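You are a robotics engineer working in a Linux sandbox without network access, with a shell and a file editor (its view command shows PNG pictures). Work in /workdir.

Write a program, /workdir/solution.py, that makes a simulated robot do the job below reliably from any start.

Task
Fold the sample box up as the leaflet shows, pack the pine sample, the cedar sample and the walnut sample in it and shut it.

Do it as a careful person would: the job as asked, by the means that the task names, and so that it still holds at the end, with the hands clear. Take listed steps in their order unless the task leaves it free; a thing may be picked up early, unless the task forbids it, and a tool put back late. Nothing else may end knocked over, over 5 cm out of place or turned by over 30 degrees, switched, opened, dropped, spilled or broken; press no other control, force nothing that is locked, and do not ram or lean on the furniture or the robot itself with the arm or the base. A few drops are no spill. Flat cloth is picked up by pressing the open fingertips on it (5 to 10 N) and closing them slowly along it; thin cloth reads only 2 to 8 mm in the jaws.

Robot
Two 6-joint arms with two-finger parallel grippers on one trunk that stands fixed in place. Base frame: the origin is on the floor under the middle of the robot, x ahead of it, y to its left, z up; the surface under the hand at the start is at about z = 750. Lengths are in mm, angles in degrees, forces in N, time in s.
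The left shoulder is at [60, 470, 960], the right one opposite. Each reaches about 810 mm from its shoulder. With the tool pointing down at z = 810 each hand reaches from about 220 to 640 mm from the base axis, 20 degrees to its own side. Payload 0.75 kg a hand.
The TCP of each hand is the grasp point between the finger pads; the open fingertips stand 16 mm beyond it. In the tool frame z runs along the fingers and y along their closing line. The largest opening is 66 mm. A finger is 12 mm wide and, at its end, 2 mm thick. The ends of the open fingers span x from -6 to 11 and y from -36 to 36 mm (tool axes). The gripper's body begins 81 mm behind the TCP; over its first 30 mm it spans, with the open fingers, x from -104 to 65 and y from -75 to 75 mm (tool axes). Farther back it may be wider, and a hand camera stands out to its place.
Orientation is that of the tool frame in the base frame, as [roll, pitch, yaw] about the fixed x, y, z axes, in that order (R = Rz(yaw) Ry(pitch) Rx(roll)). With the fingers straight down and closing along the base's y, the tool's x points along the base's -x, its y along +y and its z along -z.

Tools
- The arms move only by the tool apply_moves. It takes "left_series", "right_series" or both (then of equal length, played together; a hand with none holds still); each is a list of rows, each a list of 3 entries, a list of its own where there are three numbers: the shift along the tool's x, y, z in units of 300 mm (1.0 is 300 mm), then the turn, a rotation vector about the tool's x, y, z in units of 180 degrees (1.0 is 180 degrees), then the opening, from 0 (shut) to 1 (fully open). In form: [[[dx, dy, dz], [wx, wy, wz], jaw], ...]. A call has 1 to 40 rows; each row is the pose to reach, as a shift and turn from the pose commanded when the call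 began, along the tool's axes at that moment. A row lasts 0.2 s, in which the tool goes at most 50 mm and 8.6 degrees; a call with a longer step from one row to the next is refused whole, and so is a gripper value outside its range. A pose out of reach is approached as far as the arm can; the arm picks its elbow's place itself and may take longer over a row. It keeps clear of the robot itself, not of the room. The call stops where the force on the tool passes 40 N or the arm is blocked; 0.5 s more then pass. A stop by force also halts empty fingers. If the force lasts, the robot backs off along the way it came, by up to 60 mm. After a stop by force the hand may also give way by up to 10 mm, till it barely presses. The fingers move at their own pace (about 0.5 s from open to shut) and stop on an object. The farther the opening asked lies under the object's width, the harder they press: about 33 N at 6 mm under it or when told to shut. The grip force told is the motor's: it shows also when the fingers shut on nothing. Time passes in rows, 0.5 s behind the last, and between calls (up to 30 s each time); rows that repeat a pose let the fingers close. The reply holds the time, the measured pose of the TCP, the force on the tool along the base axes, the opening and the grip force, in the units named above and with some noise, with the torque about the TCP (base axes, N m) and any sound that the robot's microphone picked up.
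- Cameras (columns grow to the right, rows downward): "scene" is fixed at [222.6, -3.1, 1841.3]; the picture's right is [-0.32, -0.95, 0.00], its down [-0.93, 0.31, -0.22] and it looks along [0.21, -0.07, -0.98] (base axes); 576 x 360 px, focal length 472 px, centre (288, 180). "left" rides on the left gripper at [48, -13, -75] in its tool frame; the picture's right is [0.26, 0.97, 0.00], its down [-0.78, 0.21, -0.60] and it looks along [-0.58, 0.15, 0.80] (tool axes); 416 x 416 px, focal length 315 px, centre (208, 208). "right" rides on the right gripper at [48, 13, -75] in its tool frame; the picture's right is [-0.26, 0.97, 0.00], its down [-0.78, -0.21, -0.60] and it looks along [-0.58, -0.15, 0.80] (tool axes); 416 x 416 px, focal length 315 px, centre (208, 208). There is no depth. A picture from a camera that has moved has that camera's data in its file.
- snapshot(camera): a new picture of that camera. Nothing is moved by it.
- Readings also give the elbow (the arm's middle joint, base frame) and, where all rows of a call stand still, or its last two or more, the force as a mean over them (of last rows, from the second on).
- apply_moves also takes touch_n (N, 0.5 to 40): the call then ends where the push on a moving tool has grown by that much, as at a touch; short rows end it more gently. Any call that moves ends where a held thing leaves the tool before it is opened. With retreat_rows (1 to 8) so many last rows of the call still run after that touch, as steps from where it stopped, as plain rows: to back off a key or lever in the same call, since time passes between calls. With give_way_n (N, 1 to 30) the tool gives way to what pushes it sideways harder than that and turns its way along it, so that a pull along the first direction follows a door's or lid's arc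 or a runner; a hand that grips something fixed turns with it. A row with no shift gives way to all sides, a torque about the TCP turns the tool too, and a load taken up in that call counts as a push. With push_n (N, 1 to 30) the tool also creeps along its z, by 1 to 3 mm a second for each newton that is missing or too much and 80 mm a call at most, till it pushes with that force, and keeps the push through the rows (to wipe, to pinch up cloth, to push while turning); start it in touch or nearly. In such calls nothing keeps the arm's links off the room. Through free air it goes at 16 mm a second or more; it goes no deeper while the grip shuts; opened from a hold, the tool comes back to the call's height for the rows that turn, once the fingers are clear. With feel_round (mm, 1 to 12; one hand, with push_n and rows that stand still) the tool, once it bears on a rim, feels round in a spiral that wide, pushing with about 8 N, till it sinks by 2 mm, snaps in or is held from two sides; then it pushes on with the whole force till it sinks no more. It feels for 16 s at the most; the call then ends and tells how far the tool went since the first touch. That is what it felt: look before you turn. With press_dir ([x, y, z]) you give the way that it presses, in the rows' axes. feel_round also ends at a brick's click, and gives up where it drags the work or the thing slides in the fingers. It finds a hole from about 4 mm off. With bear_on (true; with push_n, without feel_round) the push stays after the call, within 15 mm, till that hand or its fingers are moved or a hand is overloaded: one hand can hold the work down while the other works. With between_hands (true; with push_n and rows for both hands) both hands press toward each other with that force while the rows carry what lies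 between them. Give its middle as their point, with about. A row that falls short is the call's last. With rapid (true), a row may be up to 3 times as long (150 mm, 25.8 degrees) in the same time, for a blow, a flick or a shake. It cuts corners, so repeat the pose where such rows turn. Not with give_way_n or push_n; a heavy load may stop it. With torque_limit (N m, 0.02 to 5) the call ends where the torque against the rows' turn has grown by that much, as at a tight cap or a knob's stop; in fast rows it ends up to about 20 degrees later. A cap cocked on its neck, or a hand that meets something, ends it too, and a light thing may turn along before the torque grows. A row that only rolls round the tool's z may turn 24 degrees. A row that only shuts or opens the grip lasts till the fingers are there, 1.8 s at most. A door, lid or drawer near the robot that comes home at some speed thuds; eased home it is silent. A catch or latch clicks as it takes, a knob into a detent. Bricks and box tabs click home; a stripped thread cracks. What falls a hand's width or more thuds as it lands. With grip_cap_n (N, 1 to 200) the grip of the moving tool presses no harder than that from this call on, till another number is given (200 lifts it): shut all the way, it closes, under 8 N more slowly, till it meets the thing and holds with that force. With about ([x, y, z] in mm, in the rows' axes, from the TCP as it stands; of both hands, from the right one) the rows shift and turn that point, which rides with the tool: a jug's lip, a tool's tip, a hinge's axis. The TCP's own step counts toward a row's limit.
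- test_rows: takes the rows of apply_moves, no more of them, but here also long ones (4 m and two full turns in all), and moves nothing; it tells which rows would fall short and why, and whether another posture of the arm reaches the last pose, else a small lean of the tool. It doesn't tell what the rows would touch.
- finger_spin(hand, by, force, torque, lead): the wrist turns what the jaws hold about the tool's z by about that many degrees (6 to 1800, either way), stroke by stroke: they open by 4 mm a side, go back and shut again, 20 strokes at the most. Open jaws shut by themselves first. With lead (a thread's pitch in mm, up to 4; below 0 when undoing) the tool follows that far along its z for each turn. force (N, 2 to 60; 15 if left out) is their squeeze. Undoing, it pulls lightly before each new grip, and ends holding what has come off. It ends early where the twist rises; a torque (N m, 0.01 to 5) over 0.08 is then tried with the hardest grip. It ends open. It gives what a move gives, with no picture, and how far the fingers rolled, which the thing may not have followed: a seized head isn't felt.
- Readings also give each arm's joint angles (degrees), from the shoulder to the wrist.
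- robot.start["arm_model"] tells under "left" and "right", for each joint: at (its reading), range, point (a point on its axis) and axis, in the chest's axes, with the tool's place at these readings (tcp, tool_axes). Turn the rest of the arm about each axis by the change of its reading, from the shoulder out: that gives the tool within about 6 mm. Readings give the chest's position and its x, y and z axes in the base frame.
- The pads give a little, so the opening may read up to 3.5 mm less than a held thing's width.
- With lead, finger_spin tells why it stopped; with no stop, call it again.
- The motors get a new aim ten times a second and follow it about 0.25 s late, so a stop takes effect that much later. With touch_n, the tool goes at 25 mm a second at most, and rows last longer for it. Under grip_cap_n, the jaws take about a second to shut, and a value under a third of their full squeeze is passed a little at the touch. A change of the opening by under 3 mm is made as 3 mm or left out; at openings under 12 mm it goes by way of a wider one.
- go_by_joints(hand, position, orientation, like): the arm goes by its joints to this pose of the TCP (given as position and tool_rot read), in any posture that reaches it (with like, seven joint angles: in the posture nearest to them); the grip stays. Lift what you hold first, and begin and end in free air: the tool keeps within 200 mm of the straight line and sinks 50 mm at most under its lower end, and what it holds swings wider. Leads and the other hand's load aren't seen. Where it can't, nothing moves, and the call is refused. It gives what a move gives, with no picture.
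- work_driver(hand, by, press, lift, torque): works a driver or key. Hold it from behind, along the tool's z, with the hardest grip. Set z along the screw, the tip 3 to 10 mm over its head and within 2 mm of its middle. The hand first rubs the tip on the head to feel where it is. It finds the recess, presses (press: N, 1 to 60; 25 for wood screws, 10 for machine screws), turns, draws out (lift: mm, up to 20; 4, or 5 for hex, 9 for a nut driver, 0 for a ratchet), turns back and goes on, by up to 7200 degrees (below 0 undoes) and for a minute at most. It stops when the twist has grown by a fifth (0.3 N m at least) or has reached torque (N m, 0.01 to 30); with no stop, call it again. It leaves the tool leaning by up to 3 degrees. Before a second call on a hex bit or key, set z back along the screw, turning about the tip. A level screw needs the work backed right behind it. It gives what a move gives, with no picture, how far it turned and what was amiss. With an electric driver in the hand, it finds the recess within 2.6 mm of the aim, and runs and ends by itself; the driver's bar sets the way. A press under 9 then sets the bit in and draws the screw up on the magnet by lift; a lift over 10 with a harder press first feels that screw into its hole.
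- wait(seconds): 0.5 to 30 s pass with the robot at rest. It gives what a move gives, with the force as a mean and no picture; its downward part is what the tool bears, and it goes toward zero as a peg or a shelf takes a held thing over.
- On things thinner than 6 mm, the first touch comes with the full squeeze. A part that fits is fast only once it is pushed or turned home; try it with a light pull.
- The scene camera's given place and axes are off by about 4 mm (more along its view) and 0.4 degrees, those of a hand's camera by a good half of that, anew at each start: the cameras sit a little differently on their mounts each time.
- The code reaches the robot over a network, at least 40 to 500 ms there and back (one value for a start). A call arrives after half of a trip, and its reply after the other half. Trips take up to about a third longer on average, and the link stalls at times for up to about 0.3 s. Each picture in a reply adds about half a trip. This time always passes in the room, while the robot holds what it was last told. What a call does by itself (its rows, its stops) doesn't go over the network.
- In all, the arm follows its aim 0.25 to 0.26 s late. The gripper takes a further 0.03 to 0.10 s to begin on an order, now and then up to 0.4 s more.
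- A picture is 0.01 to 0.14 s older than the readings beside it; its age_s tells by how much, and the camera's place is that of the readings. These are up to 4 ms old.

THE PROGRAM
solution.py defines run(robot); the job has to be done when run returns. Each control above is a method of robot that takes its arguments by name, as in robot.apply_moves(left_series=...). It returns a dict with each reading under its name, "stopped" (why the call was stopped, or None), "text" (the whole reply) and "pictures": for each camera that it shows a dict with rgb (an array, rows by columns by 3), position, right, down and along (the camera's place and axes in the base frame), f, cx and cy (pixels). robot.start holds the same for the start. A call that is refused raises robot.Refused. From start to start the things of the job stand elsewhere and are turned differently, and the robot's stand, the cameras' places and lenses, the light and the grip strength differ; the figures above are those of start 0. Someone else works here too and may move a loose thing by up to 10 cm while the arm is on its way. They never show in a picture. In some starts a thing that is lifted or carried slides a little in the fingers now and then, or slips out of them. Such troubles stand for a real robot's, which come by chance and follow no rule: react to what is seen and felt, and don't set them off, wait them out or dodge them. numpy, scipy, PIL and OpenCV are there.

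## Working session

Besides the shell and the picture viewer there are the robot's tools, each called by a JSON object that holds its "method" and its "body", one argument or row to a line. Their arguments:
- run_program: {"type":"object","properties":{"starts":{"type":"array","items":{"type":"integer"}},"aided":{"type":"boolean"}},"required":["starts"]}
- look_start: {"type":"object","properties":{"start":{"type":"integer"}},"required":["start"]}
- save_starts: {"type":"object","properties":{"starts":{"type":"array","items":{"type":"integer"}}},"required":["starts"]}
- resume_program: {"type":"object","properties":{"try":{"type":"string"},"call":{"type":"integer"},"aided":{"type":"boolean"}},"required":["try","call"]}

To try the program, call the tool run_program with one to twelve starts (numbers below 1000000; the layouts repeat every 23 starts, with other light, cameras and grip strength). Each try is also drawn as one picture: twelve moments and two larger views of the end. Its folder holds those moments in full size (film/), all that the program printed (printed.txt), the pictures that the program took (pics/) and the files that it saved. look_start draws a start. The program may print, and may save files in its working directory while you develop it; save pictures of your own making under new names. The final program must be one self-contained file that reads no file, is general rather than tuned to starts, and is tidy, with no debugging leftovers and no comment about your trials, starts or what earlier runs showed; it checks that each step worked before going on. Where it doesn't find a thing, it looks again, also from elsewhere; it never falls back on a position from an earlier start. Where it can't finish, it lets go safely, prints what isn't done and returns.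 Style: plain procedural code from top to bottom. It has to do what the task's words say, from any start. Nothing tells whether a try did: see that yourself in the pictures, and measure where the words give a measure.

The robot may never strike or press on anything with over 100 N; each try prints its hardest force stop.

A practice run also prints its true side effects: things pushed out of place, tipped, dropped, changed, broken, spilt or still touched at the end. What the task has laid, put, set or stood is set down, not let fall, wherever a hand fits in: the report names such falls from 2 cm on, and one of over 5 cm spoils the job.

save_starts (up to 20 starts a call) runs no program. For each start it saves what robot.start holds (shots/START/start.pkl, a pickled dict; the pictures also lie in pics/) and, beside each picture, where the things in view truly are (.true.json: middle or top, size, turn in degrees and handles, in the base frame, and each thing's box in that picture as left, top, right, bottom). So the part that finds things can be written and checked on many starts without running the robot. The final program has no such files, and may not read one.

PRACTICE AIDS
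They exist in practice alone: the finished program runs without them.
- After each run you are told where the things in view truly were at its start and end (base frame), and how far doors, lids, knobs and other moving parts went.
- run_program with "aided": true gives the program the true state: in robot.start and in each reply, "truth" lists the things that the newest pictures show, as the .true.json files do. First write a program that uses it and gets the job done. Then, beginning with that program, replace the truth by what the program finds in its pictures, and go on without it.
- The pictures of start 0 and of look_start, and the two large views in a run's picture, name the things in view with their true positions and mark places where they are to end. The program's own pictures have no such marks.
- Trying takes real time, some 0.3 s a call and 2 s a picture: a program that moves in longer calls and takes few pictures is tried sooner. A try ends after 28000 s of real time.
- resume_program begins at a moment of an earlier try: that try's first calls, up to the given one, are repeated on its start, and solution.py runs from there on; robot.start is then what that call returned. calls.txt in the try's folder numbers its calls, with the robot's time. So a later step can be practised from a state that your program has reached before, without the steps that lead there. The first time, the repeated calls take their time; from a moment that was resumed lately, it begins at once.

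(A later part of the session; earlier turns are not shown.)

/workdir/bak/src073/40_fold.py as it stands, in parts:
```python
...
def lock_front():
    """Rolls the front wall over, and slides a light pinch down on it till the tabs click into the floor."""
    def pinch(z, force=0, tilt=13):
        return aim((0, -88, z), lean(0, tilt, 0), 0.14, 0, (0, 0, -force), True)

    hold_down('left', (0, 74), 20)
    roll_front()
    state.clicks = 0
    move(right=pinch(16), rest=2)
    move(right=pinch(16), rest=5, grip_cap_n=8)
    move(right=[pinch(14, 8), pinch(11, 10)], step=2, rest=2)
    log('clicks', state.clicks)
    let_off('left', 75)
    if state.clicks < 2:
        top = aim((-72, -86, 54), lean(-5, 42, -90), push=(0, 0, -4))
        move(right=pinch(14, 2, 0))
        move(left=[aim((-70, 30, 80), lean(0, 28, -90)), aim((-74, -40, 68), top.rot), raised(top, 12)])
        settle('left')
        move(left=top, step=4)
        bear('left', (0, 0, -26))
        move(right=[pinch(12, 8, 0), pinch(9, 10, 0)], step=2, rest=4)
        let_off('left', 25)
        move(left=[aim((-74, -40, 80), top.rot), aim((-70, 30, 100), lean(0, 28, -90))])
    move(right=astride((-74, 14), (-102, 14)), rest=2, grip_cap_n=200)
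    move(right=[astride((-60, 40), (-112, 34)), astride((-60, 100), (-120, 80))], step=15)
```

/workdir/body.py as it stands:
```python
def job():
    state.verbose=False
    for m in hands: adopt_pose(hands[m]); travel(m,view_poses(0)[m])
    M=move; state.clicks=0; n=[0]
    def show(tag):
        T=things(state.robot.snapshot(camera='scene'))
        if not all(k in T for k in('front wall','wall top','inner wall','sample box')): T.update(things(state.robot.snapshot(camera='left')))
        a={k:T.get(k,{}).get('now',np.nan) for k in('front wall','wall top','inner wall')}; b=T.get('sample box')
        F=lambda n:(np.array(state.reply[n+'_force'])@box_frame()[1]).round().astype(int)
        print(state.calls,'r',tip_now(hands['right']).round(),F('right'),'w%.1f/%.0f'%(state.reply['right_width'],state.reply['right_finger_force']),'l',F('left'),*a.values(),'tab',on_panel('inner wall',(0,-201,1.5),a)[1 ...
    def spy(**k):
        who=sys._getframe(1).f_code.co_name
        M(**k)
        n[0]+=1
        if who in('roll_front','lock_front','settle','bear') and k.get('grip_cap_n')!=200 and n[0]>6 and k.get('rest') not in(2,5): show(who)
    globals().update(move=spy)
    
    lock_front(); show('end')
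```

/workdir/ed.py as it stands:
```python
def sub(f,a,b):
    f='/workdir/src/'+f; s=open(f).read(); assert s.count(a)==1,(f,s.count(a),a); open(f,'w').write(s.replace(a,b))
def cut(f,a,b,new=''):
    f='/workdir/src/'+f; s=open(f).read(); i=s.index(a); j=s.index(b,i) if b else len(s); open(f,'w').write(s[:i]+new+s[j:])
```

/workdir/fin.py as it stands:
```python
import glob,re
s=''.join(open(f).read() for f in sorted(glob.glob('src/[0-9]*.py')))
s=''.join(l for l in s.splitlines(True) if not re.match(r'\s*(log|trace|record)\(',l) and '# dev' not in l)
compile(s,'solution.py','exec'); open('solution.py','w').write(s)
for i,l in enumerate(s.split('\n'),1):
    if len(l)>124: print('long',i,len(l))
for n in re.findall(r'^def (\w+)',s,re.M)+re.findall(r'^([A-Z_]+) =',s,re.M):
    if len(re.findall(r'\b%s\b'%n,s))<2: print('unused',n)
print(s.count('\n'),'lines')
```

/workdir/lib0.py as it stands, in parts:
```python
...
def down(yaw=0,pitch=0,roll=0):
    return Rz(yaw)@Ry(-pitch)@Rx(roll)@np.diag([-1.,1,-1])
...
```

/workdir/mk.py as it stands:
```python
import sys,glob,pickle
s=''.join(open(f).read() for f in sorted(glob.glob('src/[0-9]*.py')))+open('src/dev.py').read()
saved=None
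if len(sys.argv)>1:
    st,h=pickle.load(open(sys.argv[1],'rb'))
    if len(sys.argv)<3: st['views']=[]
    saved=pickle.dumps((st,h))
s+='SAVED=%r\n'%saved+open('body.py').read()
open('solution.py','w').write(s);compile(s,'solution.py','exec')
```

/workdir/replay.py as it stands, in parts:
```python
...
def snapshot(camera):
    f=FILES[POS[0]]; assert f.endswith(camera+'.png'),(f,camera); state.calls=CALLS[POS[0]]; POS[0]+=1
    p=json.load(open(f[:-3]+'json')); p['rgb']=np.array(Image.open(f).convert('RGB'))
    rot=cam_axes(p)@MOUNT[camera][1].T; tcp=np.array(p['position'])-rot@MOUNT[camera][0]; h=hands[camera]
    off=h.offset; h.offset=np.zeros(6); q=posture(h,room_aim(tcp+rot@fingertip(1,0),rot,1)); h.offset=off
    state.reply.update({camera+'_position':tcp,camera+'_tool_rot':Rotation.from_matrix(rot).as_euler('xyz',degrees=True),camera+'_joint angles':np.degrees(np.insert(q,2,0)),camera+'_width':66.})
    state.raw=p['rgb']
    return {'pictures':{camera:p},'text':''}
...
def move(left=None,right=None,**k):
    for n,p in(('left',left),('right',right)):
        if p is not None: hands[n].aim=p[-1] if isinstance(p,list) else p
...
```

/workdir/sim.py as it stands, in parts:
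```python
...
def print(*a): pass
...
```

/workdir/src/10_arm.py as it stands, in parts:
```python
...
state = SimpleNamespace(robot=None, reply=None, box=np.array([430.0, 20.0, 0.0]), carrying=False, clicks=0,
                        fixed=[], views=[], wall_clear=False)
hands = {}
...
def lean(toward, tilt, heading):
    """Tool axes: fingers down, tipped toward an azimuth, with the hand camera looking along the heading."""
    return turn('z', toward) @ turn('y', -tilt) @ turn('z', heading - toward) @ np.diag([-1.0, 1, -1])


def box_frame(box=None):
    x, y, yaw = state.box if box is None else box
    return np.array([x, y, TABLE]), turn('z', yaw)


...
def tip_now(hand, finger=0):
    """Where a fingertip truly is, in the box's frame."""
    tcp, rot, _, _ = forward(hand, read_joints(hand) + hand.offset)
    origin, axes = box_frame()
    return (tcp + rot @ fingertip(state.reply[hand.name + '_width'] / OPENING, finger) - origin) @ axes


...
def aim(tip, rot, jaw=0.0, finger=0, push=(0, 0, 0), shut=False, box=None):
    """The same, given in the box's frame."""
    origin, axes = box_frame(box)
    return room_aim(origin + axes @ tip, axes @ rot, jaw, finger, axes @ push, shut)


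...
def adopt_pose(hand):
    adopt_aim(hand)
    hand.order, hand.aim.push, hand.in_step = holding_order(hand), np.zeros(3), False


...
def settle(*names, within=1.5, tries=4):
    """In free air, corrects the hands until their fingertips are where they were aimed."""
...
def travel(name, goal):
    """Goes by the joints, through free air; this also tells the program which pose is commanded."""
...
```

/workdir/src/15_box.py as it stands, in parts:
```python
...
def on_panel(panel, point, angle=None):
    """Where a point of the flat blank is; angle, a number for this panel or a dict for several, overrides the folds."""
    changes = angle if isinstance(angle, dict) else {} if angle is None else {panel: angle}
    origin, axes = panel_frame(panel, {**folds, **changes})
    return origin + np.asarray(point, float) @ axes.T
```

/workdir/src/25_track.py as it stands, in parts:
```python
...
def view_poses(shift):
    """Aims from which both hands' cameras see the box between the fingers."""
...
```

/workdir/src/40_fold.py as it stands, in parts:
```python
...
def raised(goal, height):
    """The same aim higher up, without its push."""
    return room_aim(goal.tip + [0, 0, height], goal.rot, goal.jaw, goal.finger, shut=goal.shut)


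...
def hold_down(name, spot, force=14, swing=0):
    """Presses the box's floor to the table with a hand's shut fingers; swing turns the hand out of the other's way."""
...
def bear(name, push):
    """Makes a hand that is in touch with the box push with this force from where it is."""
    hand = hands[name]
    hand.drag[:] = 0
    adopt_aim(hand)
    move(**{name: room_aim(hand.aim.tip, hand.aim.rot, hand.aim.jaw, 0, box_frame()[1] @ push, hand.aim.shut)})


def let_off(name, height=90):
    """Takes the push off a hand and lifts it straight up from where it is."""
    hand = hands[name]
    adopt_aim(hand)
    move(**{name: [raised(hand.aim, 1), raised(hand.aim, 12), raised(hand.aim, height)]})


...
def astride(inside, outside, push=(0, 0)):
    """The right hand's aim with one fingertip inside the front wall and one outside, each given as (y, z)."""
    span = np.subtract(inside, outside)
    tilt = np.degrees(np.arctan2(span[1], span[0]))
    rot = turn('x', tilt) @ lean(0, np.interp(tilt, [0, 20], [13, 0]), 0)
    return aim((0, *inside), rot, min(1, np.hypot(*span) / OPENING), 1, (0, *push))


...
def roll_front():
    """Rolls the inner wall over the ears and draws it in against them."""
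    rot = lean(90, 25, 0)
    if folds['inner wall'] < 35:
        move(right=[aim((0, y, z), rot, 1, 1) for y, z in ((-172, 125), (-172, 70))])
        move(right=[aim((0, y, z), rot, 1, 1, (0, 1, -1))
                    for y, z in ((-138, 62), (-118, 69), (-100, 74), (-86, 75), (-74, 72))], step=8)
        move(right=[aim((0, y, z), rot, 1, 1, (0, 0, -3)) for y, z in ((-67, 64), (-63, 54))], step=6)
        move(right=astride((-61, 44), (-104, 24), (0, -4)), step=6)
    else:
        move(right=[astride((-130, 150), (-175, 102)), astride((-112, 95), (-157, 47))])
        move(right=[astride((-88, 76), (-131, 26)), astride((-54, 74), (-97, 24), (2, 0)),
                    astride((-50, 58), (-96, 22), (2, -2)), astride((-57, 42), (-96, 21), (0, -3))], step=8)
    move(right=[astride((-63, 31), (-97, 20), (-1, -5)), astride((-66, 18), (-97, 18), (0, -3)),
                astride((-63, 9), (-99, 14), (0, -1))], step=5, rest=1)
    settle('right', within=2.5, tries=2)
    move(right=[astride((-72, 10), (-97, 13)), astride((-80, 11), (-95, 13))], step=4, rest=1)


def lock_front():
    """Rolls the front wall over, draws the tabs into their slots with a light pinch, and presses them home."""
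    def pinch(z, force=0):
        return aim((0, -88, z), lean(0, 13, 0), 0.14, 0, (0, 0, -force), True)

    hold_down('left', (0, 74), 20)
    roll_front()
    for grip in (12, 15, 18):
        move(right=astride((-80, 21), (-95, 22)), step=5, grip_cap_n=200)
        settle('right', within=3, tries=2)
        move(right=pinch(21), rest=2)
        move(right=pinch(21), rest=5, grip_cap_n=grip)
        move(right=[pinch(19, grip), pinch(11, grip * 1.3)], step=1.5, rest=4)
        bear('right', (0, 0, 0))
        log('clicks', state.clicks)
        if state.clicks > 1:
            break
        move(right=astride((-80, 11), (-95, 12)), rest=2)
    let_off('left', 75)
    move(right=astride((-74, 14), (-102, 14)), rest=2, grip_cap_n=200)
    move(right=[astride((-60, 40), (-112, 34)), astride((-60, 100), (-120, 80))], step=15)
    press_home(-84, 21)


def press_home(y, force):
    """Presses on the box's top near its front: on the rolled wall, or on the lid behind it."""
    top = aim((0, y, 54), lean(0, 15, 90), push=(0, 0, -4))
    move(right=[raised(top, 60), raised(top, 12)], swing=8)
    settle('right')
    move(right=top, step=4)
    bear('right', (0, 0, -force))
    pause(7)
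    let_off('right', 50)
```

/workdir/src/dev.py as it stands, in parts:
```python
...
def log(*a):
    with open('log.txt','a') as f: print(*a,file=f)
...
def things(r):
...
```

```bash
cd /workdir && python3 - <<'E'
from ed import *
sub('40_fold.py',"    settle('right', within=2.5, tries=2)\n","")
cut('40_fold.py','def lock_front():','def press_home',
'''def pinch(z, force=0, tilt=13):
    """The right hand's aim for pinching the rolled front wall at a height, and pushing it down."""
    return aim((0, -88, z), lean(0, tilt, 0), 0.14, 0, (0, 0, -force), True)


def lock_front():
    """Rolls the front wall over, draws the tabs into their slots with a light pinch, and presses them home."""
    hold_down('left', (0, 74), 20)
    roll_front()
    for grip in (12, 15):
        move(right=astride((-80, 21), (-95, 22)), step=5, grip_cap_n=200)
        settle('right', within=3, tries=2)
        move(right=pinch(21), rest=2)
        move(right=pinch(21), rest=5, grip_cap_n=grip)
        move(right=[pinch(19, grip), pinch(11, grip * 1.3)], step=1.5, rest=4)
        bear('right', (0, 0, 0))
        log('clicks', state.clicks)
        if state.clicks > 1:
            break
        move(right=astride((-80, 11), (-95, 12)), rest=2)
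    let_off('left', 75)
    if state.clicks < 2:
        press_beside_pinch()
    move(right=astride((-74, 14), (-102, 14)), rest=2, grip_cap_n=200)
    move(right=[astride((-60, 40), (-112, 34)), astride((-60, 100), (-120, 80))], step=15)
    press_home(-84, 21)


def press_beside_pinch():
    """Keeps the tabs over their slots with a light pinch, while the left hand presses on the wall's top."""
    top = aim((-72, -86, 54), lean(-5, 42, -90), push=(0, 0, -4))
    way = [aim((-70, 30, 95), lean(0, 28, -90)), aim((-74, -40, 75), top.rot)]
    move(right=pinch(16, 0, 0), rest=5, grip_cap_n=9)
    move(left=[*way, raised(top, 12)])
    settle('left')
    move(left=top, step=4)
    bear('left', (0, 0, -25))
    move(right=[pinch(14, 8, 0), pinch(10, 10, 0)], step=2, rest=10)
    bear('right', (0, 0, 0))
    let_off('left', 25)
    move(left=[*way[::-1], aim((0, 130, 150), lean(-90, 24, -90))])


''')
open('body.py','w').write('''def job():
    state.verbose=False
    for m in hands: adopt_pose(hands[m]); travel(m,view_poses(0)[m])
    M=move; state.clicks=0; n=[0]
    def show(tag):
        T=things(state.robot.snapshot(camera='scene'))
        if not all(k in T for k in('front wall','wall top','inner wall','sample box')): T.update(things(state.robot.snapshot(camera='left')))
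        a={k:T.get(k,{}).get('now',np.nan) for k in('front wall','wall top','inner wall')}; b=T.get('sample box')
        F=lambda n:(np.array(state.reply[n+'_force'])@box_frame()[1]).round().astype(int)
        print(state.calls,tag[:5],'r',tip_now(hands['right']).round(),F('right'),'w%.1f/%.0f'%(state.reply['right_width'],state.reply['right_finger_force']),'l',tip_now(hands['left']).round(),F('left'),*a.values(),'tab',on_panel('inner wall',(0,-201,1.5),a)[1:] if np.isfinite(list(a.values())).all() else '','box',np.array([*b['centre'][:2],b['yaw']])-state.box if b else '','c',state.clicks)
    def spy(**k):
        who=sys._getframe(1).f_code.co_name
        if BAD and who=='roll_front' and k.get('step')==5:
            k=dict(right=[astride((-63, 33), (-97, 22), (-1, -5)), astride((-70, 24), (-96, 21), (-1, -5)), astride((-75, 13), (-96, 14), (0, -4))], step=4, rest=1)
        elif BAD and who=='roll_front' and k.get('step')==4: k['right']=k['right'][-1]
        M(**k)
        n[0]+=1
        if who in('roll_front','lock_front','press_beside_pinch','bear') and k.get('grip_cap_n')!=200 and n[0]>7 and k.get('rest') not in(2,5): show(who)
    globals().update(move=spy)
    lock_front(); show('end')
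BAD=True
''')
E
grep -n "pinch" src/*.py | grep -v 40_fold | head; python3 mk.py runs/120_start549/state_179.pkl
```

```text
(no output)
```

{"method": "resume_program", "body": {
  "try": "120_start549",
  "call": 179,
  "aided": true
}}

```text
start 549: the program ran to its end; ended at 500 s after 62 calls; force stops 0; side effects: none; picture: runs/125_start549/film.png
truly, at the start (base frame, mm): sample box middle [392.0, 28.0, 751.0], turned 5.0 degrees; pine sample middle [394.0, -252.0, 763.0], turned -98.0 degrees; sample box inside top [391.0, 30.0, 753.0], turned 5.0 degrees; cedar sample middle [494.0, -246.0, 763.0], turned -91.0 degrees; walnut sample middle [588.0, -267.0, 763.0], turned -116.0 degrees; sample box left side middle [280.0, 18.0, 751.0], turned to 0.0 degrees (shut 90.0, open 0.0); sample box inner wall middle [408.0, -145.0, 751.0], turned to -0.0 degrees (shut 90.0, open 0.0); sample box left back ear middle [269.0, 134.0, 751.0], turned to 0.0 degrees (shut 90.0, open 0.0); sample box left front ear middle [291.0, -99.0, 751.0], turned to -0.0 degrees (shut 90.0, open 0.0); sample box wall top middle [405.0, -117.0, 751.0], turned to -0.0 degrees (shut 90.0, open 0.0); sample box back wall middle [381.0, 145.0, 751.0], turned to -0.0 degrees (shut 90.0, open 0.0); sample box front wall middle [402.0, -88.0, 751.0], turned to -0.0 degrees (shut 90.0, open 0.0); sample box right side middle [503.0, 39.0, 751.0], turned to 0.0 degrees (shut 90.0, open 0.0); sample box right front ear middle [514.0, -78.0, 751.0], turned to -0.0 degrees (shut 90.0, open 0.0); sample box left lid wing middle [269.0, 251.0, 751.0], turned to 0.0 degrees (shut 90.0, open 0.0); sample box right back ear middle [492.0, 155.0, 751.0], turned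 to 0.0 degrees (shut 90.0, open 0.0)
truly, at the end (base frame, mm): sample box middle [428.0, 75.0, 752.0], turned 0.0 degrees; pine sample middle [394.0, -252.0, 763.0], turned -98.0 degrees; sample box inside top [428.0, 77.0, 753.0], turned 0.0 degrees; cedar sample middle [494.0, -246.0, 763.0], turned -91.0 degrees; walnut sample middle [588.0, -267.0, 763.0], turned -116.0 degrees; sample box wall top middle [428.0, -14.0, 803.0], turned to 81.8 degrees (shut 90.0, open 0.0); sample box inner wall middle [428.0, -10.0, 778.0], turned to 97.3 degrees (shut 90.0, open 0.0); sample box front wall middle [428.0, -17.0, 777.0], turned to 89.5 degrees (shut 90.0, open 0.0); sample box left front ear middle [370.0, -14.0, 778.0], turned to 89.6 degrees (shut 90.0, open 0.0); sample box right front ear middle [486.0, -14.0, 777.0], turned to 89.6 degrees (shut 90.0, open 0.0); sample box left side middle [341.0, 75.0, 777.0], turned to 88.8 degrees (shut 90.0, open 0.0); sample box left back ear middle [370.0, 161.0, 778.0], turned to 93.8 degrees (shut 90.0, open 0.0); sample box right side middle [515.0, 75.0, 777.0], turned to 89.3 degrees (shut 90.0, open 0.0); sample box right back ear middle [486.0, 162.0, 777.0], turned to 91.3 degrees (shut 90.0, open 0.0); sample box back wall middle [428.0, 192.0, 752.0], turned to -0.2 degrees (shut 90.0, open 0.0); sample box lid middle [428.0, 304.0, 751.0], turned to 0.2 degrees (shut 90.0, open 0.0)
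truly, parts that move: sample box left side turns from 90 (shut) to 0 (open) degrees: 0 at the start, 0 to 89.6 on the way, 88.8 at the end; sample box inner wall turns from 90 (shut) to 0 (open) degrees: -0 at the start, -0 to 115.4 on the way, 97.3 at the end; sample box left back ear turns from 90 (shut) to 0 (open) degrees: 0 at the start, 0 to 94 on the way, 93.8 at the end; sample box left front ear turns from 90 (shut) to 0 (open) degrees: -0 at the start, -0 to 96.3 on the way, 89.6 at the end; sample box wall top turns from 90 (shut) to 0 (open) degrees: -0 at the start, -0 to 87.9 on the way, 81.8 at the end; sample box back wall turns from 90 (shut) to 0 (open) degrees: -0 at the start, -0.6 to 0.7 on the way, -0.2 at the end; sample box front wall turns from 90 (shut) to 0 (open) degrees: -0 at the start, -0 to 90.8 on the way, 89.5 at the end; sample box right side turns from 90 (shut) to 0 (open) degrees: 0 at the start, 0 to 89.4 on the way, 89.3 at the end
190 roll_ r [ -2. -83.  16.] [ -9 -14   6] w21.8/3 l [-3. 77.  4.] [ 1 -1 16] 88.7 87.9 75.3 tab [-69.8   4. ] box [ 6.2 -3.5  0.2] c 0
193 roll_ r [  1. -87.  17.] [ -6 -10   5] w15.4/2 l [-2. 77.  5.] [ 2  0 20] 89.4 71.0 102.6 tab [-79.3   3.8] box [ 7.2 -2.5  1.2] c 0
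199 lock_ r [ -2. -88.  10.] [ 1  1 18] w9.0/12 l [-2. 78.  4.] [ 0  1 19] 89.7 79.4 101.0 tab [-85.1   2.4] box [ 7.2 -2.5  1.2] c 0
201 bear r [ -2. -88.  10.] [-6 -8  0] w8.8/11 l [-2. 78.  4.] [ 0  0 22] 89.6 79.8 100.6 tab [-85.1   2.4] box [ 7.2 -2.5  1.2] c 0
208 lock_ r [ -0. -88.  15.] [ 0  1 25] w8.8/16 l [-2. 78.  4.] [ 1  0 20] 90.0 78.8 101.6 tab [-85.1   2.4] box [ 7.2 -2.5  1.2] c 0
210 bear r [ -1. -88.  15.] [5 5 0] w8.7/16 l [-2. 78.  4.] [ 0  0 22] 89.6 79.8 100.6 tab [-85.1   2.4] box [ 7.2 -2.5  1.2] c 0
215 press r [  0. -88.  18.] [-10 -12   2] w8.7/15 l [-71. -85.  64.] [-3 11  3] 89.7 78.3 102.1 tab [-85.1   2.5] box [11.2 -1.5  1.2] c 0
220 press r [  2. -89.  17.] [ 0 -2  2] w8.5/15 l [-74. -85.  54.] [-1 -1  8] 89.7 78.2 102.1 tab [-85.    2.5] box [16.2 -2.5  0.2] c 0
222 bear r [  2. -88.  17.] [-2 -2  1] w8.5/15 l [-75. -85.  53.] [ 2 -2 23] 89.7 78.1 102.3 tab [-85.1   2.6] box [16.2 -2.5 -0.8] c 0
224 press r [  2. -88.  13.] [ 5  6 14] w8.5/15 l [-74. -84.  53.] [ 5 -4 23] 89.7 78.0 102.3 tab [-85.    2.6] box [16.2 -2.5 -0.8] c 0
226 bear r [  1. -88.  14.] [-7 -7 -2] w8.7/14 l [-74. -84.  53.] [ 3 -4 24] 89.7 77.9 102.5 tab [-85.1   2.6] box [16.2 -2.5 -0.8] c 0
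229 press r [  1. -88.  15.] [-3 -5  0] w8.5/15 l [ -2. 130. 144.] [-7  4  0] 89.7 77.6 102.7 tab [-85.    2.6] box [15.2 -2.5 -0.8] c 0
232 lock_ r [ -1. -93.  85.] [10 12 -3] w63.3/0 l [ -2. 129. 144.] [-7  2  0] 89.6 76.7 102.3 tab [-83.9   2.7] box [15.2 -2.5 -0.8] c 0
238 bear r [ -1. -86.  55.] [-3 -4 19] w0.0/24 l [ -1. 129. 145.] [-4  3 -1] 89.5 81.0 98.1 tab [-83.9   2.3] box [15.2 -2.5 -0.8] c 2
241 end r [ -0. -87. 102.] [ 0  0 -4] w0.0/24 l [ -1. 128. 145.] [-4  1  1] 89.5 81.8 97.3 tab [-83.9   2.2] box [14.2 -4.5 -0.8] c 2
```

```bash
cd /workdir && python3 - <<'E'
from ed import *
sub('40_fold.py',"""    let_off('left', 75)
    if state.clicks < 2:
        press_beside_pinch()
""","""    if state.clicks < 2:
        press_beside_pinch()
    let_off('left', 75)
""")
cut('40_fold.py','def press_beside_pinch():','def press_home',
'''def press_beside_pinch():
    """Keeps the tabs over their slots with a light pinch, while the left hand presses on the wall's top."""
    top = aim((-62, -85, 54), lean(-5, 42, -90), push=(0, 0, -4))
    way = [aim((-60, 30, 90), lean(0, 28, -90)), aim((-66, -40, 72), top.rot)]
    move(right=aim((0, -88, 18), lean(0, 0, 0), 0.23), grip_cap_n=200)
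    settle('right', within=2, tries=2)
    move(right=pinch(18, 0, 0), rest=2)
    move(right=pinch(18, 0, 0), rest=5, grip_cap_n=9)
    let_off('left', 75)
    move(left=[*way, raised(top, 12)])
    settle('left')
    move(left=top, step=4)
    bear('left', (0, 0, -25))
    move(right=[pinch(16, 8, 0), pinch(11, 10, 0)], step=2, rest=10)
    bear('right', (0, 0, 0))
    let_off('left', 25)
    move(left=[*way[::-1], aim((0, 130, 100), lean(-90, 24, -90))])


''')
b=open('body.py').read()
b=b.replace("astride((-63, 33), (-97, 22), (-1, -5)), astride((-70, 24), (-96, 21), (-1, -5)), astride((-75, 13), (-96, 14), (0, -4))","astride((-66, 36), (-97, 24), (-1, -2)), astride((-74, 28), (-96, 22), (-1, -1)), astride((-78, 18), (-96, 16), (0, 0))")
open('body.py','w').write(b)
E
python3 mk.py runs/120_start549/state_179.pkl
```

```text
(no output)
```

{"method": "resume_program", "body": {
  "try": "120_start549",
  "call": 179,
  "aided": true
}}

```text
start 549: the program ran to its end; ended at 503 s after 63 calls; force stops 0; side effects: none; picture: runs/126_start549/film.png
truly, at the start (base frame, mm): sample box middle [392.0, 28.0, 751.0], turned 5.0 degrees; pine sample middle [394.0, -252.0, 763.0], turned -98.0 degrees; sample box inside top [391.0, 30.0, 753.0], turned 5.0 degrees; cedar sample middle [494.0, -246.0, 763.0], turned -91.0 degrees; walnut sample middle [588.0, -267.0, 763.0], turned -116.0 degrees; sample box left side middle [280.0, 18.0, 751.0], turned to 0.0 degrees (shut 90.0, open 0.0); sample box inner wall middle [408.0, -145.0, 751.0], turned to -0.0 degrees (shut 90.0, open 0.0); sample box left back ear middle [269.0, 134.0, 751.0], turned to 0.0 degrees (shut 90.0, open 0.0); sample box left front ear middle [291.0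, -99.0, 751.0], turned to -0.0 degrees (shut 90.0, open 0.0); sample box wall top middle [405.0, -117.0, 751.0], turned to -0.0 degrees (shut 90.0, open 0.0); sample box back wall middle [381.0, 145.0, 751.0], turned to -0.0 degrees (shut 90.0, open 0.0); sample box front wall middle [402.0, -88.0, 751.0], turned to -0.0 degrees (shut 90.0, open 0.0); sample box right side middle [503.0, 39.0, 751.0], turned to 0.0 degrees (shut 90.0, open 0.0); sample box right front ear middle [514.0, -78.0, 751.0], turned to -0.0 degrees (shut 90.0, open 0.0); sample box left lid wing middle [269.0, 251.0, 751.0], turned to 0.0 degrees (shut 90.0, open 0.0); sample box right back ear middle [492.0, 155.0, 751.0], turned to 0.0 degrees (shut 90.0, open 0.0)
truly, at the end (base frame, mm): sample box middle [429.0, 74.0, 752.0], turned 1.0 degrees; pine sample middle [394.0, -252.0, 763.0], turned -98.0 degrees; sample box inside top [429.0, 76.0, 753.0], turned 1.0 degrees; cedar sample middle [494.0, -246.0, 763.0], turned -91.0 degrees; walnut sample middle [588.0, -267.0, 763.0], turned -116.0 degrees; sample box wall top middle [430.0, -14.0, 803.0], turned to 86.0 degrees (shut 90.0, open 0.0); sample box inner wall middle [430.0, -11.0, 778.0], turned to 93.2 degrees (shut 90.0, open 0.0); sample box front wall middle [430.0, -18.0, 777.0], turned to 89.4 degrees (shut 90.0, open 0.0); sample box left front ear middle [373.0, -15.0, 777.0], turned to 89.6 degrees (shut 90.0, open 0.0); sample box right front ear middle [488.0, -13.0, 777.0], turned to 89.6 degrees (shut 90.0, open 0.0); sample box left side middle [342.0, 72.0, 777.0], turned to 89.2 degrees (shut 90.0, open 0.0); sample box right side middle [515.0, 76.0, 777.0], turned to 89.7 degrees (shut 90.0, open 0.0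); sample box left back ear middle [368.0, 159.0, 777.0], turned to 93.9 degrees (shut 90.0, open 0.0); sample box right back ear middle [485.0, 163.0, 777.0], turned to 91.4 degrees (shut 90.0, open 0.0); sample box back wall middle [426.0, 191.0, 752.0], turned to -0.0 degrees (shut 90.0, open 0.0); sample box lid middle [424.0, 303.0, 751.0], turned to 0.0 degrees (shut 90.0, open 0.0)
truly, parts that move: sample box left side turns from 90 (shut) to 0 (open) degrees: 0 at the start, 0 to 89.2 on the way, 89.2 at the end; sample box inner wall turns from 90 (shut) to 0 (open) degrees: -0 at the start, -0 to 121.7 on the way, 93.2 at the end; sample box left back ear turns from 90 (shut) to 0 (open) degrees: 0 at the start, 0 to 94 on the way, 93.9 at the end; sample box left front ear turns from 90 (shut) to 0 (open) degrees: -0 at the start, -0 to 95.4 on the way, 89.6 at the end; sample box wall top turns from 90 (shut) to 0 (open) degrees: -0 at the start, -0 to 87.5 on the way, 86 at the end; sample box back wall turns from 90 (shut) to 0 (open) degrees: -0 at the start, -0.5 to 1.3 on the way, -0 at the end; sample box front wall turns from 90 (shut) to 0 (open) degrees: -0 at the start, -0 to 90.7 on the way, 89.4 at the end; sample box right side turns from 90 (shut) to 0 (open) degrees: 0 at the start, 0 to 89.8 on the way, 89.7 at the end
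191 roll_ r [  5. -85.  24.] [-2 -5  6] w17.1/3 l [-3. 76.  4.] [ 6 -6 15] 89.0 60.4 105.1 tab [-72.7   6.5] box [ 6.2 -3.5  0.2] c 0
193 roll_ r [  5. -87.  17.] [ -7 -15   6] w14.7/2 l [-3. 77.  5.] [ 7 -6 15] 89.9 59.1 114.3 tab [-79.7   5. ] box [ 6.2 -3.5  0.2] c 0
199 lock_ r [ -0. -88.  11.] [ 2  4 18] w8.8/13 l [-3. 78.  4.] [ 4 -4 16] 90.5 60.8 118.7 tab [-85.    4.4] box [ 5.2 -2.5  0.2] c 0
201 bear r [ -0. -88.  10.] [-3 -5  0] w8.5/11 l [-3. 78.  4.] [ 4 -3 18] 90.5 61.0 118.6 tab [-85.1   4.4] box [ 5.2 -2.5  0.2] c 0
208 lock_ r [ -2. -87.  14.] [-8 -9 25] w8.5/15 l [-4. 78.  4.] [ 2 -3 17] 90.5 60.9 118.6 tab [-85.    4.4] box [ 5.2 -1.5  0.2] c 0
210 bear r [ -2. -87.  14.] [ 8 12  1] w8.4/16 l [-4. 78.  5.] [ 2 -3 18] 90.5 61.1 118.5 tab [-85.1   4.4] box [ 5.2 -1.5  0.2] c 0
219 press r [  4. -93.  17.] [12 15 -4] w8.5/12 l [-63. -84.  64.] [-3 10  2] 90.5 60.0 119.4 tab [-85.    4.5] box [12.2 -6.5  0.2] c 0
222 press r [  4. -94.  17.] [10 13 -4] w8.5/11 l [-62. -85.  56.] [-1  5 13] 90.5 60.4 119.1 tab [-85.    4.5] box [13.2 -7.5  0.2] c 0
224 bear r [  4. -93.  17.] [ 3  5 -2] w8.8/10 l [-63. -84.  55.] [ 4 -2 24] 90.5 69.7 110.4 tab [-85.1   3.4] box [13.2 -7.5  0.2] c 0
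226 press r [  4. -93.  13.] [ 1  0 15] w8.8/10 l [-63. -83.  53.] [ 5 -5 21] 90.5 84.5 96.0 tab [-85.1   1.7] box [12.2 -7.5  0.2] c 2
228 bear r [  4. -93.  12.] [-6 -6  0] w8.8/10 l [-63. -83.  52.] [ 4 -4 23] 90.5 86.1 94.4 tab [-85.1   1.5] box [12.2 -7.5  0.2] c 2
231 press r [  5. -93.  13.] [-9 -9  1] w8.8/10 l [  0. 133.  97.] [-7  3  2] 89.6 86.2 94.4 tab [-85.2   1.6] box [13.2 -6.5  0.2] c 2
235 lock_ r [  3. -92.  85.] [10 12 -3] w63.4/0 l [  1. 136. 172.] [ 1  0 -5] 89.5 84.4 94.7 tab [-83.8   1.8] box [14.2 -6.5  0.2] c 2
239 bear r [  0. -83.  55.] [ 5  8 22] w0.0/24 l [  1. 136. 173.] [ 2 -1 -4] 90.5 86.1 94.2 tab [-84.9   1.5] box [14.2 -5.5  0.2] c 2
242 end r [ -0. -82. 100.] [ 0  1 -5] w0.0/24 l [  2. 135. 175.] [ 2 -1 -2] 89.4 86.0 93.2 tab [-83.9   1.7] box [15.2 -5.5  0.2] c 2
```

```bash
cd /workdir && python3 - <<'E'
from ed import *
cut('40_fold.py','def press_beside_pinch():','def press_home',
'''def press_beside_pinch():
    """Keeps the tabs over their slots with a light pinch, while the left hand presses on the wall's top."""
    move(right=aim((0, -88, 18), lean(0, 0, 0), 0.23), grip_cap_n=200)
    settle('right', within=2, tries=2)
    move(right=pinch(18, 0, 0), rest=2)
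    move(right=pinch(18, 0, 0), rest=5, grip_cap_n=9)
    let_off('left', 75)
    x, y, _ = tip_now(hands['right'])
    top = aim((x - 63, y + 4, 54), lean(-5, 42, -90), push=(0, 0, -4))
    way = [aim((-60, 30, 90), lean(0, 28, -90)), aim((x - 66, -40, 72), top.rot)]
    move(left=[*way, raised(top, 12)])
    settle('left')
    move(left=top, step=4)
    bear('left', (0, 0, -25))
    move(right=[pinch(16, 8, 0), pinch(11, 10, 0)], step=2, rest=10)
    bear('right', (0, 0, 0))
    let_off('left', 25)
    move(left=[*way[::-1], aim((0, 130, 100), lean(-90, 24, -90))])


''')
E
python3 mk.py runs/120_start549/state_179.pkl
```

```text
(no output)
```

{"method": "resume_program", "body": {
  "try": "120_start549",
  "call": 179,
  "aided": true
}}

```text
start 549: the program ran to its end; ended at 506 s after 65 calls; force stops 0; side effects: none; picture: runs/127_start549/film.png
truly, at the start (base frame, mm): sample box middle [392.0, 28.0, 751.0], turned 5.0 degrees; pine sample middle [394.0, -252.0, 763.0], turned -98.0 degrees; sample box inside top [391.0, 30.0, 753.0], turned 5.0 degrees; cedar sample middle [494.0, -246.0, 763.0], turned -91.0 degrees; walnut sample middle [588.0, -267.0, 763.0], turned -116.0 degrees; sample box left side middle [280.0, 18.0, 751.0], turned to 0.0 degrees (shut 90.0, open 0.0); sample box inner wall middle [408.0, -145.0, 751.0], turned to -0.0 degrees (shut 90.0, open 0.0); sample box left back ear middle [269.0, 134.0, 751.0], turned to 0.0 degrees (shut 90.0, open 0.0); sample box left front ear middle [291.0, -99.0, 751.0], turned to -0.0 degrees (shut 90.0, open 0.0); sample box wall top middle [405.0, -117.0, 751.0], turned to -0.0 degrees (shut 90.0, open 0.0); sample box back wall middle [381.0, 145.0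, 751.0], turned to -0.0 degrees (shut 90.0, open 0.0); sample box front wall middle [402.0, -88.0, 751.0], turned to -0.0 degrees (shut 90.0, open 0.0); sample box right side middle [503.0, 39.0, 751.0], turned to 0.0 degrees (shut 90.0, open 0.0); sample box right front ear middle [514.0, -78.0, 751.0], turned to -0.0 degrees (shut 90.0, open 0.0); sample box left lid wing middle [269.0, 251.0, 751.0], turned to 0.0 degrees (shut 90.0, open 0.0); sample box right back ear middle [492.0, 155.0, 751.0], turned to 0.0 degrees (shut 90.0, open 0.0)
truly, at the end (base frame, mm): sample box middle [422.0, 77.0, 752.0], turned 1.0 degrees; pine sample middle [394.0, -252.0, 763.0], turned -98.0 degrees; sample box inside top [422.0, 78.0, 753.0], turned 1.0 degrees; cedar sample middle [494.0, -246.0, 763.0], turned -91.0 degrees; walnut sample middle [588.0, -267.0, 763.0], turned -116.0 degrees; sample box wall top middle [424.0, -12.0, 803.0], turned to 87.9 degrees (shut 90.0, open 0.0); sample box inner wall middle [424.0, -8.0, 778.0], turned to 91.2 degrees (shut 90.0, open 0.0); sample box front wall middle [424.0, -15.0, 777.0], turned to 89.4 degrees (shut 90.0, open 0.0); sample box left front ear middle [366.0, -13.0, 777.0], turned to 89.6 degrees (shut 90.0, open 0.0); sample box right front ear middle [481.0, -11.0, 777.0], turned to 89.6 degrees (shut 90.0, open 0.0); sample box left side middle [335.0, 75.0, 777.0], turned to 89.2 degrees (shut 90.0, open 0.0); sample box right side middle [509.0, 78.0, 777.0], turned to 89.8 degrees (shut 90.0, open 0.0); sample box left back ear middle [363.0, 162.0, 777.0], turned to 93.9 degrees (shut 90.0, open 0.0); sample box right back ear middle [479.0, 165.0, 777.0], turned to 91.4 degrees (shut 90.0, open 0.0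); sample box back wall middle [420.0, 194.0, 752.0], turned to -0.1 degrees (shut 90.0, open 0.0); sample box lid middle [419.0, 306.0, 751.0], turned to 0.1 degrees (shut 90.0, open 0.0)
truly, parts that move: sample box left side turns from 90 (shut) to 0 (open) degrees: 0 at the start, 0 to 89.2 on the way, 89.2 at the end; sample box inner wall turns from 90 (shut) to 0 (open) degrees: -0 at the start, -0 to 121.7 on the way, 91.2 at the end; sample box left back ear turns from 90 (shut) to 0 (open) degrees: 0 at the start, 0 to 94 on the way, 93.9 at the end; sample box left front ear turns from 90 (shut) to 0 (open) degrees: -0 at the start, -0 to 95.5 on the way, 89.6 at the end; sample box wall top turns from 90 (shut) to 0 (open) degrees: -0 at the start, -0 to 89.4 on the way, 87.9 at the end; sample box back wall turns from 90 (shut) to 0 (open) degrees: -0 at the start, -0.2 to 1.5 on the way, -0.1 at the end; sample box front wall turns from 90 (shut) to 0 (open) degrees: -0 at the start, -0 to 90.7 on the way, 89.4 at the end; sample box right side turns from 90 (shut) to 0 (open) degrees: 0 at the start, 0 to 89.9 on the way, 89.8 at the end
190 roll_ r [  4. -85.  26.] [-4 -4  8] w17.6/4 l [-3. 77.  5.] [ 2 -2 17] 89.1 56.5 106.4 tab [-70.7   7.5] box [ 6.2 -3.5  0.2] c 0
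192 roll_ r [  5. -87.  22.] [ -8 -15   7] w15.1/3 l [-3. 77.  4.] [ 0 -2 17] 90.5 55.5 115.8 tab [-78.    5.5] box [ 6.2 -3.5  0.2] c 0
199 lock_ r [  0. -89.  10.] [ 4  5 17] w8.8/12 l [-3. 77.  4.] [ 3 -2 20] 90.5 60.8 118.8 tab [-85.1   4.4] box [ 5.2 -3.5  0.2] c 0
201 bear r [ -0. -89.  11.] [ -6 -10   0] w8.5/12 l [-3. 77.  4.] [ 0 -1 20] 90.5 60.8 118.7 tab [-85.    4.4] box [ 5.2 -3.5  0.2] c 0
210 lock_ r [  0. -88.  16.] [ 2  1 23] w8.5/15 l [-2. 78.  4.] [ 0 -1 19] 90.5 60.8 118.8 tab [-85.1   4.4] box [ 6.2 -2.5  0.2] c 0
212 bear r [  0. -89.  16.] [-2 -3  0] w8.5/15 l [-3. 78.  4.] [ 0  0 20] 90.5 60.9 118.6 tab [-85.    4.4] box [ 6.2 -2.5  0.2] c 0
219 press r [  1. -88.  19.] [ 2  2 -3] w8.5/11 l [-65. -83.  62.] [-2 11  2] 90.5 59.5 119.9 tab [-85.    4.5] box [ 6.2 -2.5  0.2] c 0
222 press r [  2. -89.  19.] [ 2  2 -4] w8.5/11 l [-64. -85.  58.] [-2  7 13] 90.5 60.0 119.5 tab [-85.    4.5] box [ 8.2 -3.5  0.2] c 0
224 bear r [  2. -89.  18.] [12 15 -4] w8.8/9 l [-64. -85.  56.] [ 2  0 25] 90.5 70.5 109.6 tab [-85.1   3.3] box [ 8.2 -3.5  0.2] c 0
226 press r [  2. -89.  10.] [-3 -5 13] w8.8/8 l [-64. -84.  55.] [ 3  0 23] 90.5 87.8 92.8 tab [-85.1   1.3] box [ 8.2 -3.5  0.2] c 2
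228 bear r [  1. -89.   9.] [-13 -17  -1] w8.8/9 l [-64. -84.  54.] [ 2 -1 24] 90.5 89.4 91.1 tab [-85.1   1.1] box [ 8.2 -3.5  0.2] c 2
231 press r [  2. -88.  12.] [ -9 -11   0] w8.8/8 l [  0. 135.  98.] [-7  3  1] 89.5 89.4 91.1 tab [-85.    1.2] box [ 9.2 -2.5  0.2] c 2
235 lock_ r [  2. -91.  85.] [11 12 -3] w63.0/0 l [  0. 138. 175.] [ 2 -2 -4] 89.4 87.9 91.3 tab [-83.9   1.4] box [ 9.2 -1.5  0.2] c 2
241 bear r [ -1. -86.  54.] [ 2  1 19] w0.0/24 l [  2. 138. 176.] [ 3 -2 -3] 89.5 87.9 91.3 tab [-83.9   1.4] box [ 9.2 -1.5  0.2] c 2
244 end r [ -2. -87. 105.] [ 1  1 -6] w0.0/24 l [  2. 138. 177.] [ 2 -2 -2] 89.4 87.9 91.2 tab [-83.8   1.4] box [ 8.2 -2.5  0.2] c 2
```

```bash
cd /workdir && python3 fin.py && cp -r src bak/src128 && cp solution.py bak/solution128.py && diff bak/solution117.py solution.py; awk 'length>120' solution.py | wc -l; grep -n "log(\|# dev\|trace\|truth\|open(" solution.py
```

```text
unused run
1734 lines
1152a1153,1157
> def pinch(z, force=0, tilt=13):
>     """The right hand's aim for pinching the rolled front wall at a height, and pushing it down."""
>     return aim((0, -88, z), lean(0, tilt, 0), 0.14, 0, (0, 0, -force), True)
> 
> 
1155,1157d1159
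<     def pinch(z, force=0):
<         return aim((0, -88, z), lean(0, 13, 0), 0.14, 0, (0, 0, -force), True)
< 
1160c1162
<     for grip in (12, 15, 18):
---
>     for grip in (12, 15):
1165a1168
>         bear('right', (0, 0, 0))
1168a1172,1173
>     if state.clicks < 2:
>         press_beside_pinch()
1174a1180,1199
> def press_beside_pinch():
>     """Keeps the tabs over their slots with a light pinch, while the left hand presses on the wall's top."""
>     move(right=aim((0, -88, 18), lean(0, 0, 0), 0.23), grip_cap_n=200)
>     settle('right', within=2, tries=2)
>     move(right=pinch(18, 0, 0), rest=2)
>     move(right=pinch(18, 0, 0), rest=5, grip_cap_n=9)
>     let_off('left', 75)
>     x, y, _ = tip_now(hands['right'])
>     top = aim((x - 63, y + 4, 54), lean(-5, 42, -90), push=(0, 0, -4))
>     way = [aim((-60, 30, 90), lean(0, 28, -90)), aim((x - 66, -40, 72), top.rot)]
>     move(left=[*way, raised(top, 12)])
>     settle('left')
>     move(left=top, step=4)
>     bear('left', (0, 0, -25))
>     move(right=[pinch(16, 8, 0), pinch(11, 10, 0)], step=2, rest=10)
>     bear('right', (0, 0, 0))
>     let_off('left', 25)
>     move(left=[*way[::-1], aim((0, 130, 100), lean(-90, 24, -90))])
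> 
> 
1579,1580c1604
<             tip, rot, jaw = hand.aim.tip, hand.aim.rot, state.reply[name + '_width'] / OPENING
<             jaw = min(1, jaw + 0.2 * hand.aim.shut)
---
>             tip, rot, jaw = hand.aim.tip, hand.aim.rot, min(1, state.reply[name + '_width'] / OPENING + 0.2)
0
400:    light = np.log(smooth.sum(2))
407:        red=np.log(smooth[..., 0] / smooth[..., 2]), clear=(light > np.percentile(light, 75) - 0.75).astype(float))
1334:    top, padded = [np.log(cv2.remap(np.float32(view.rgb), np.float32(pixels), None, cv2.INTER_LINEAR, None, border) + 1)
```

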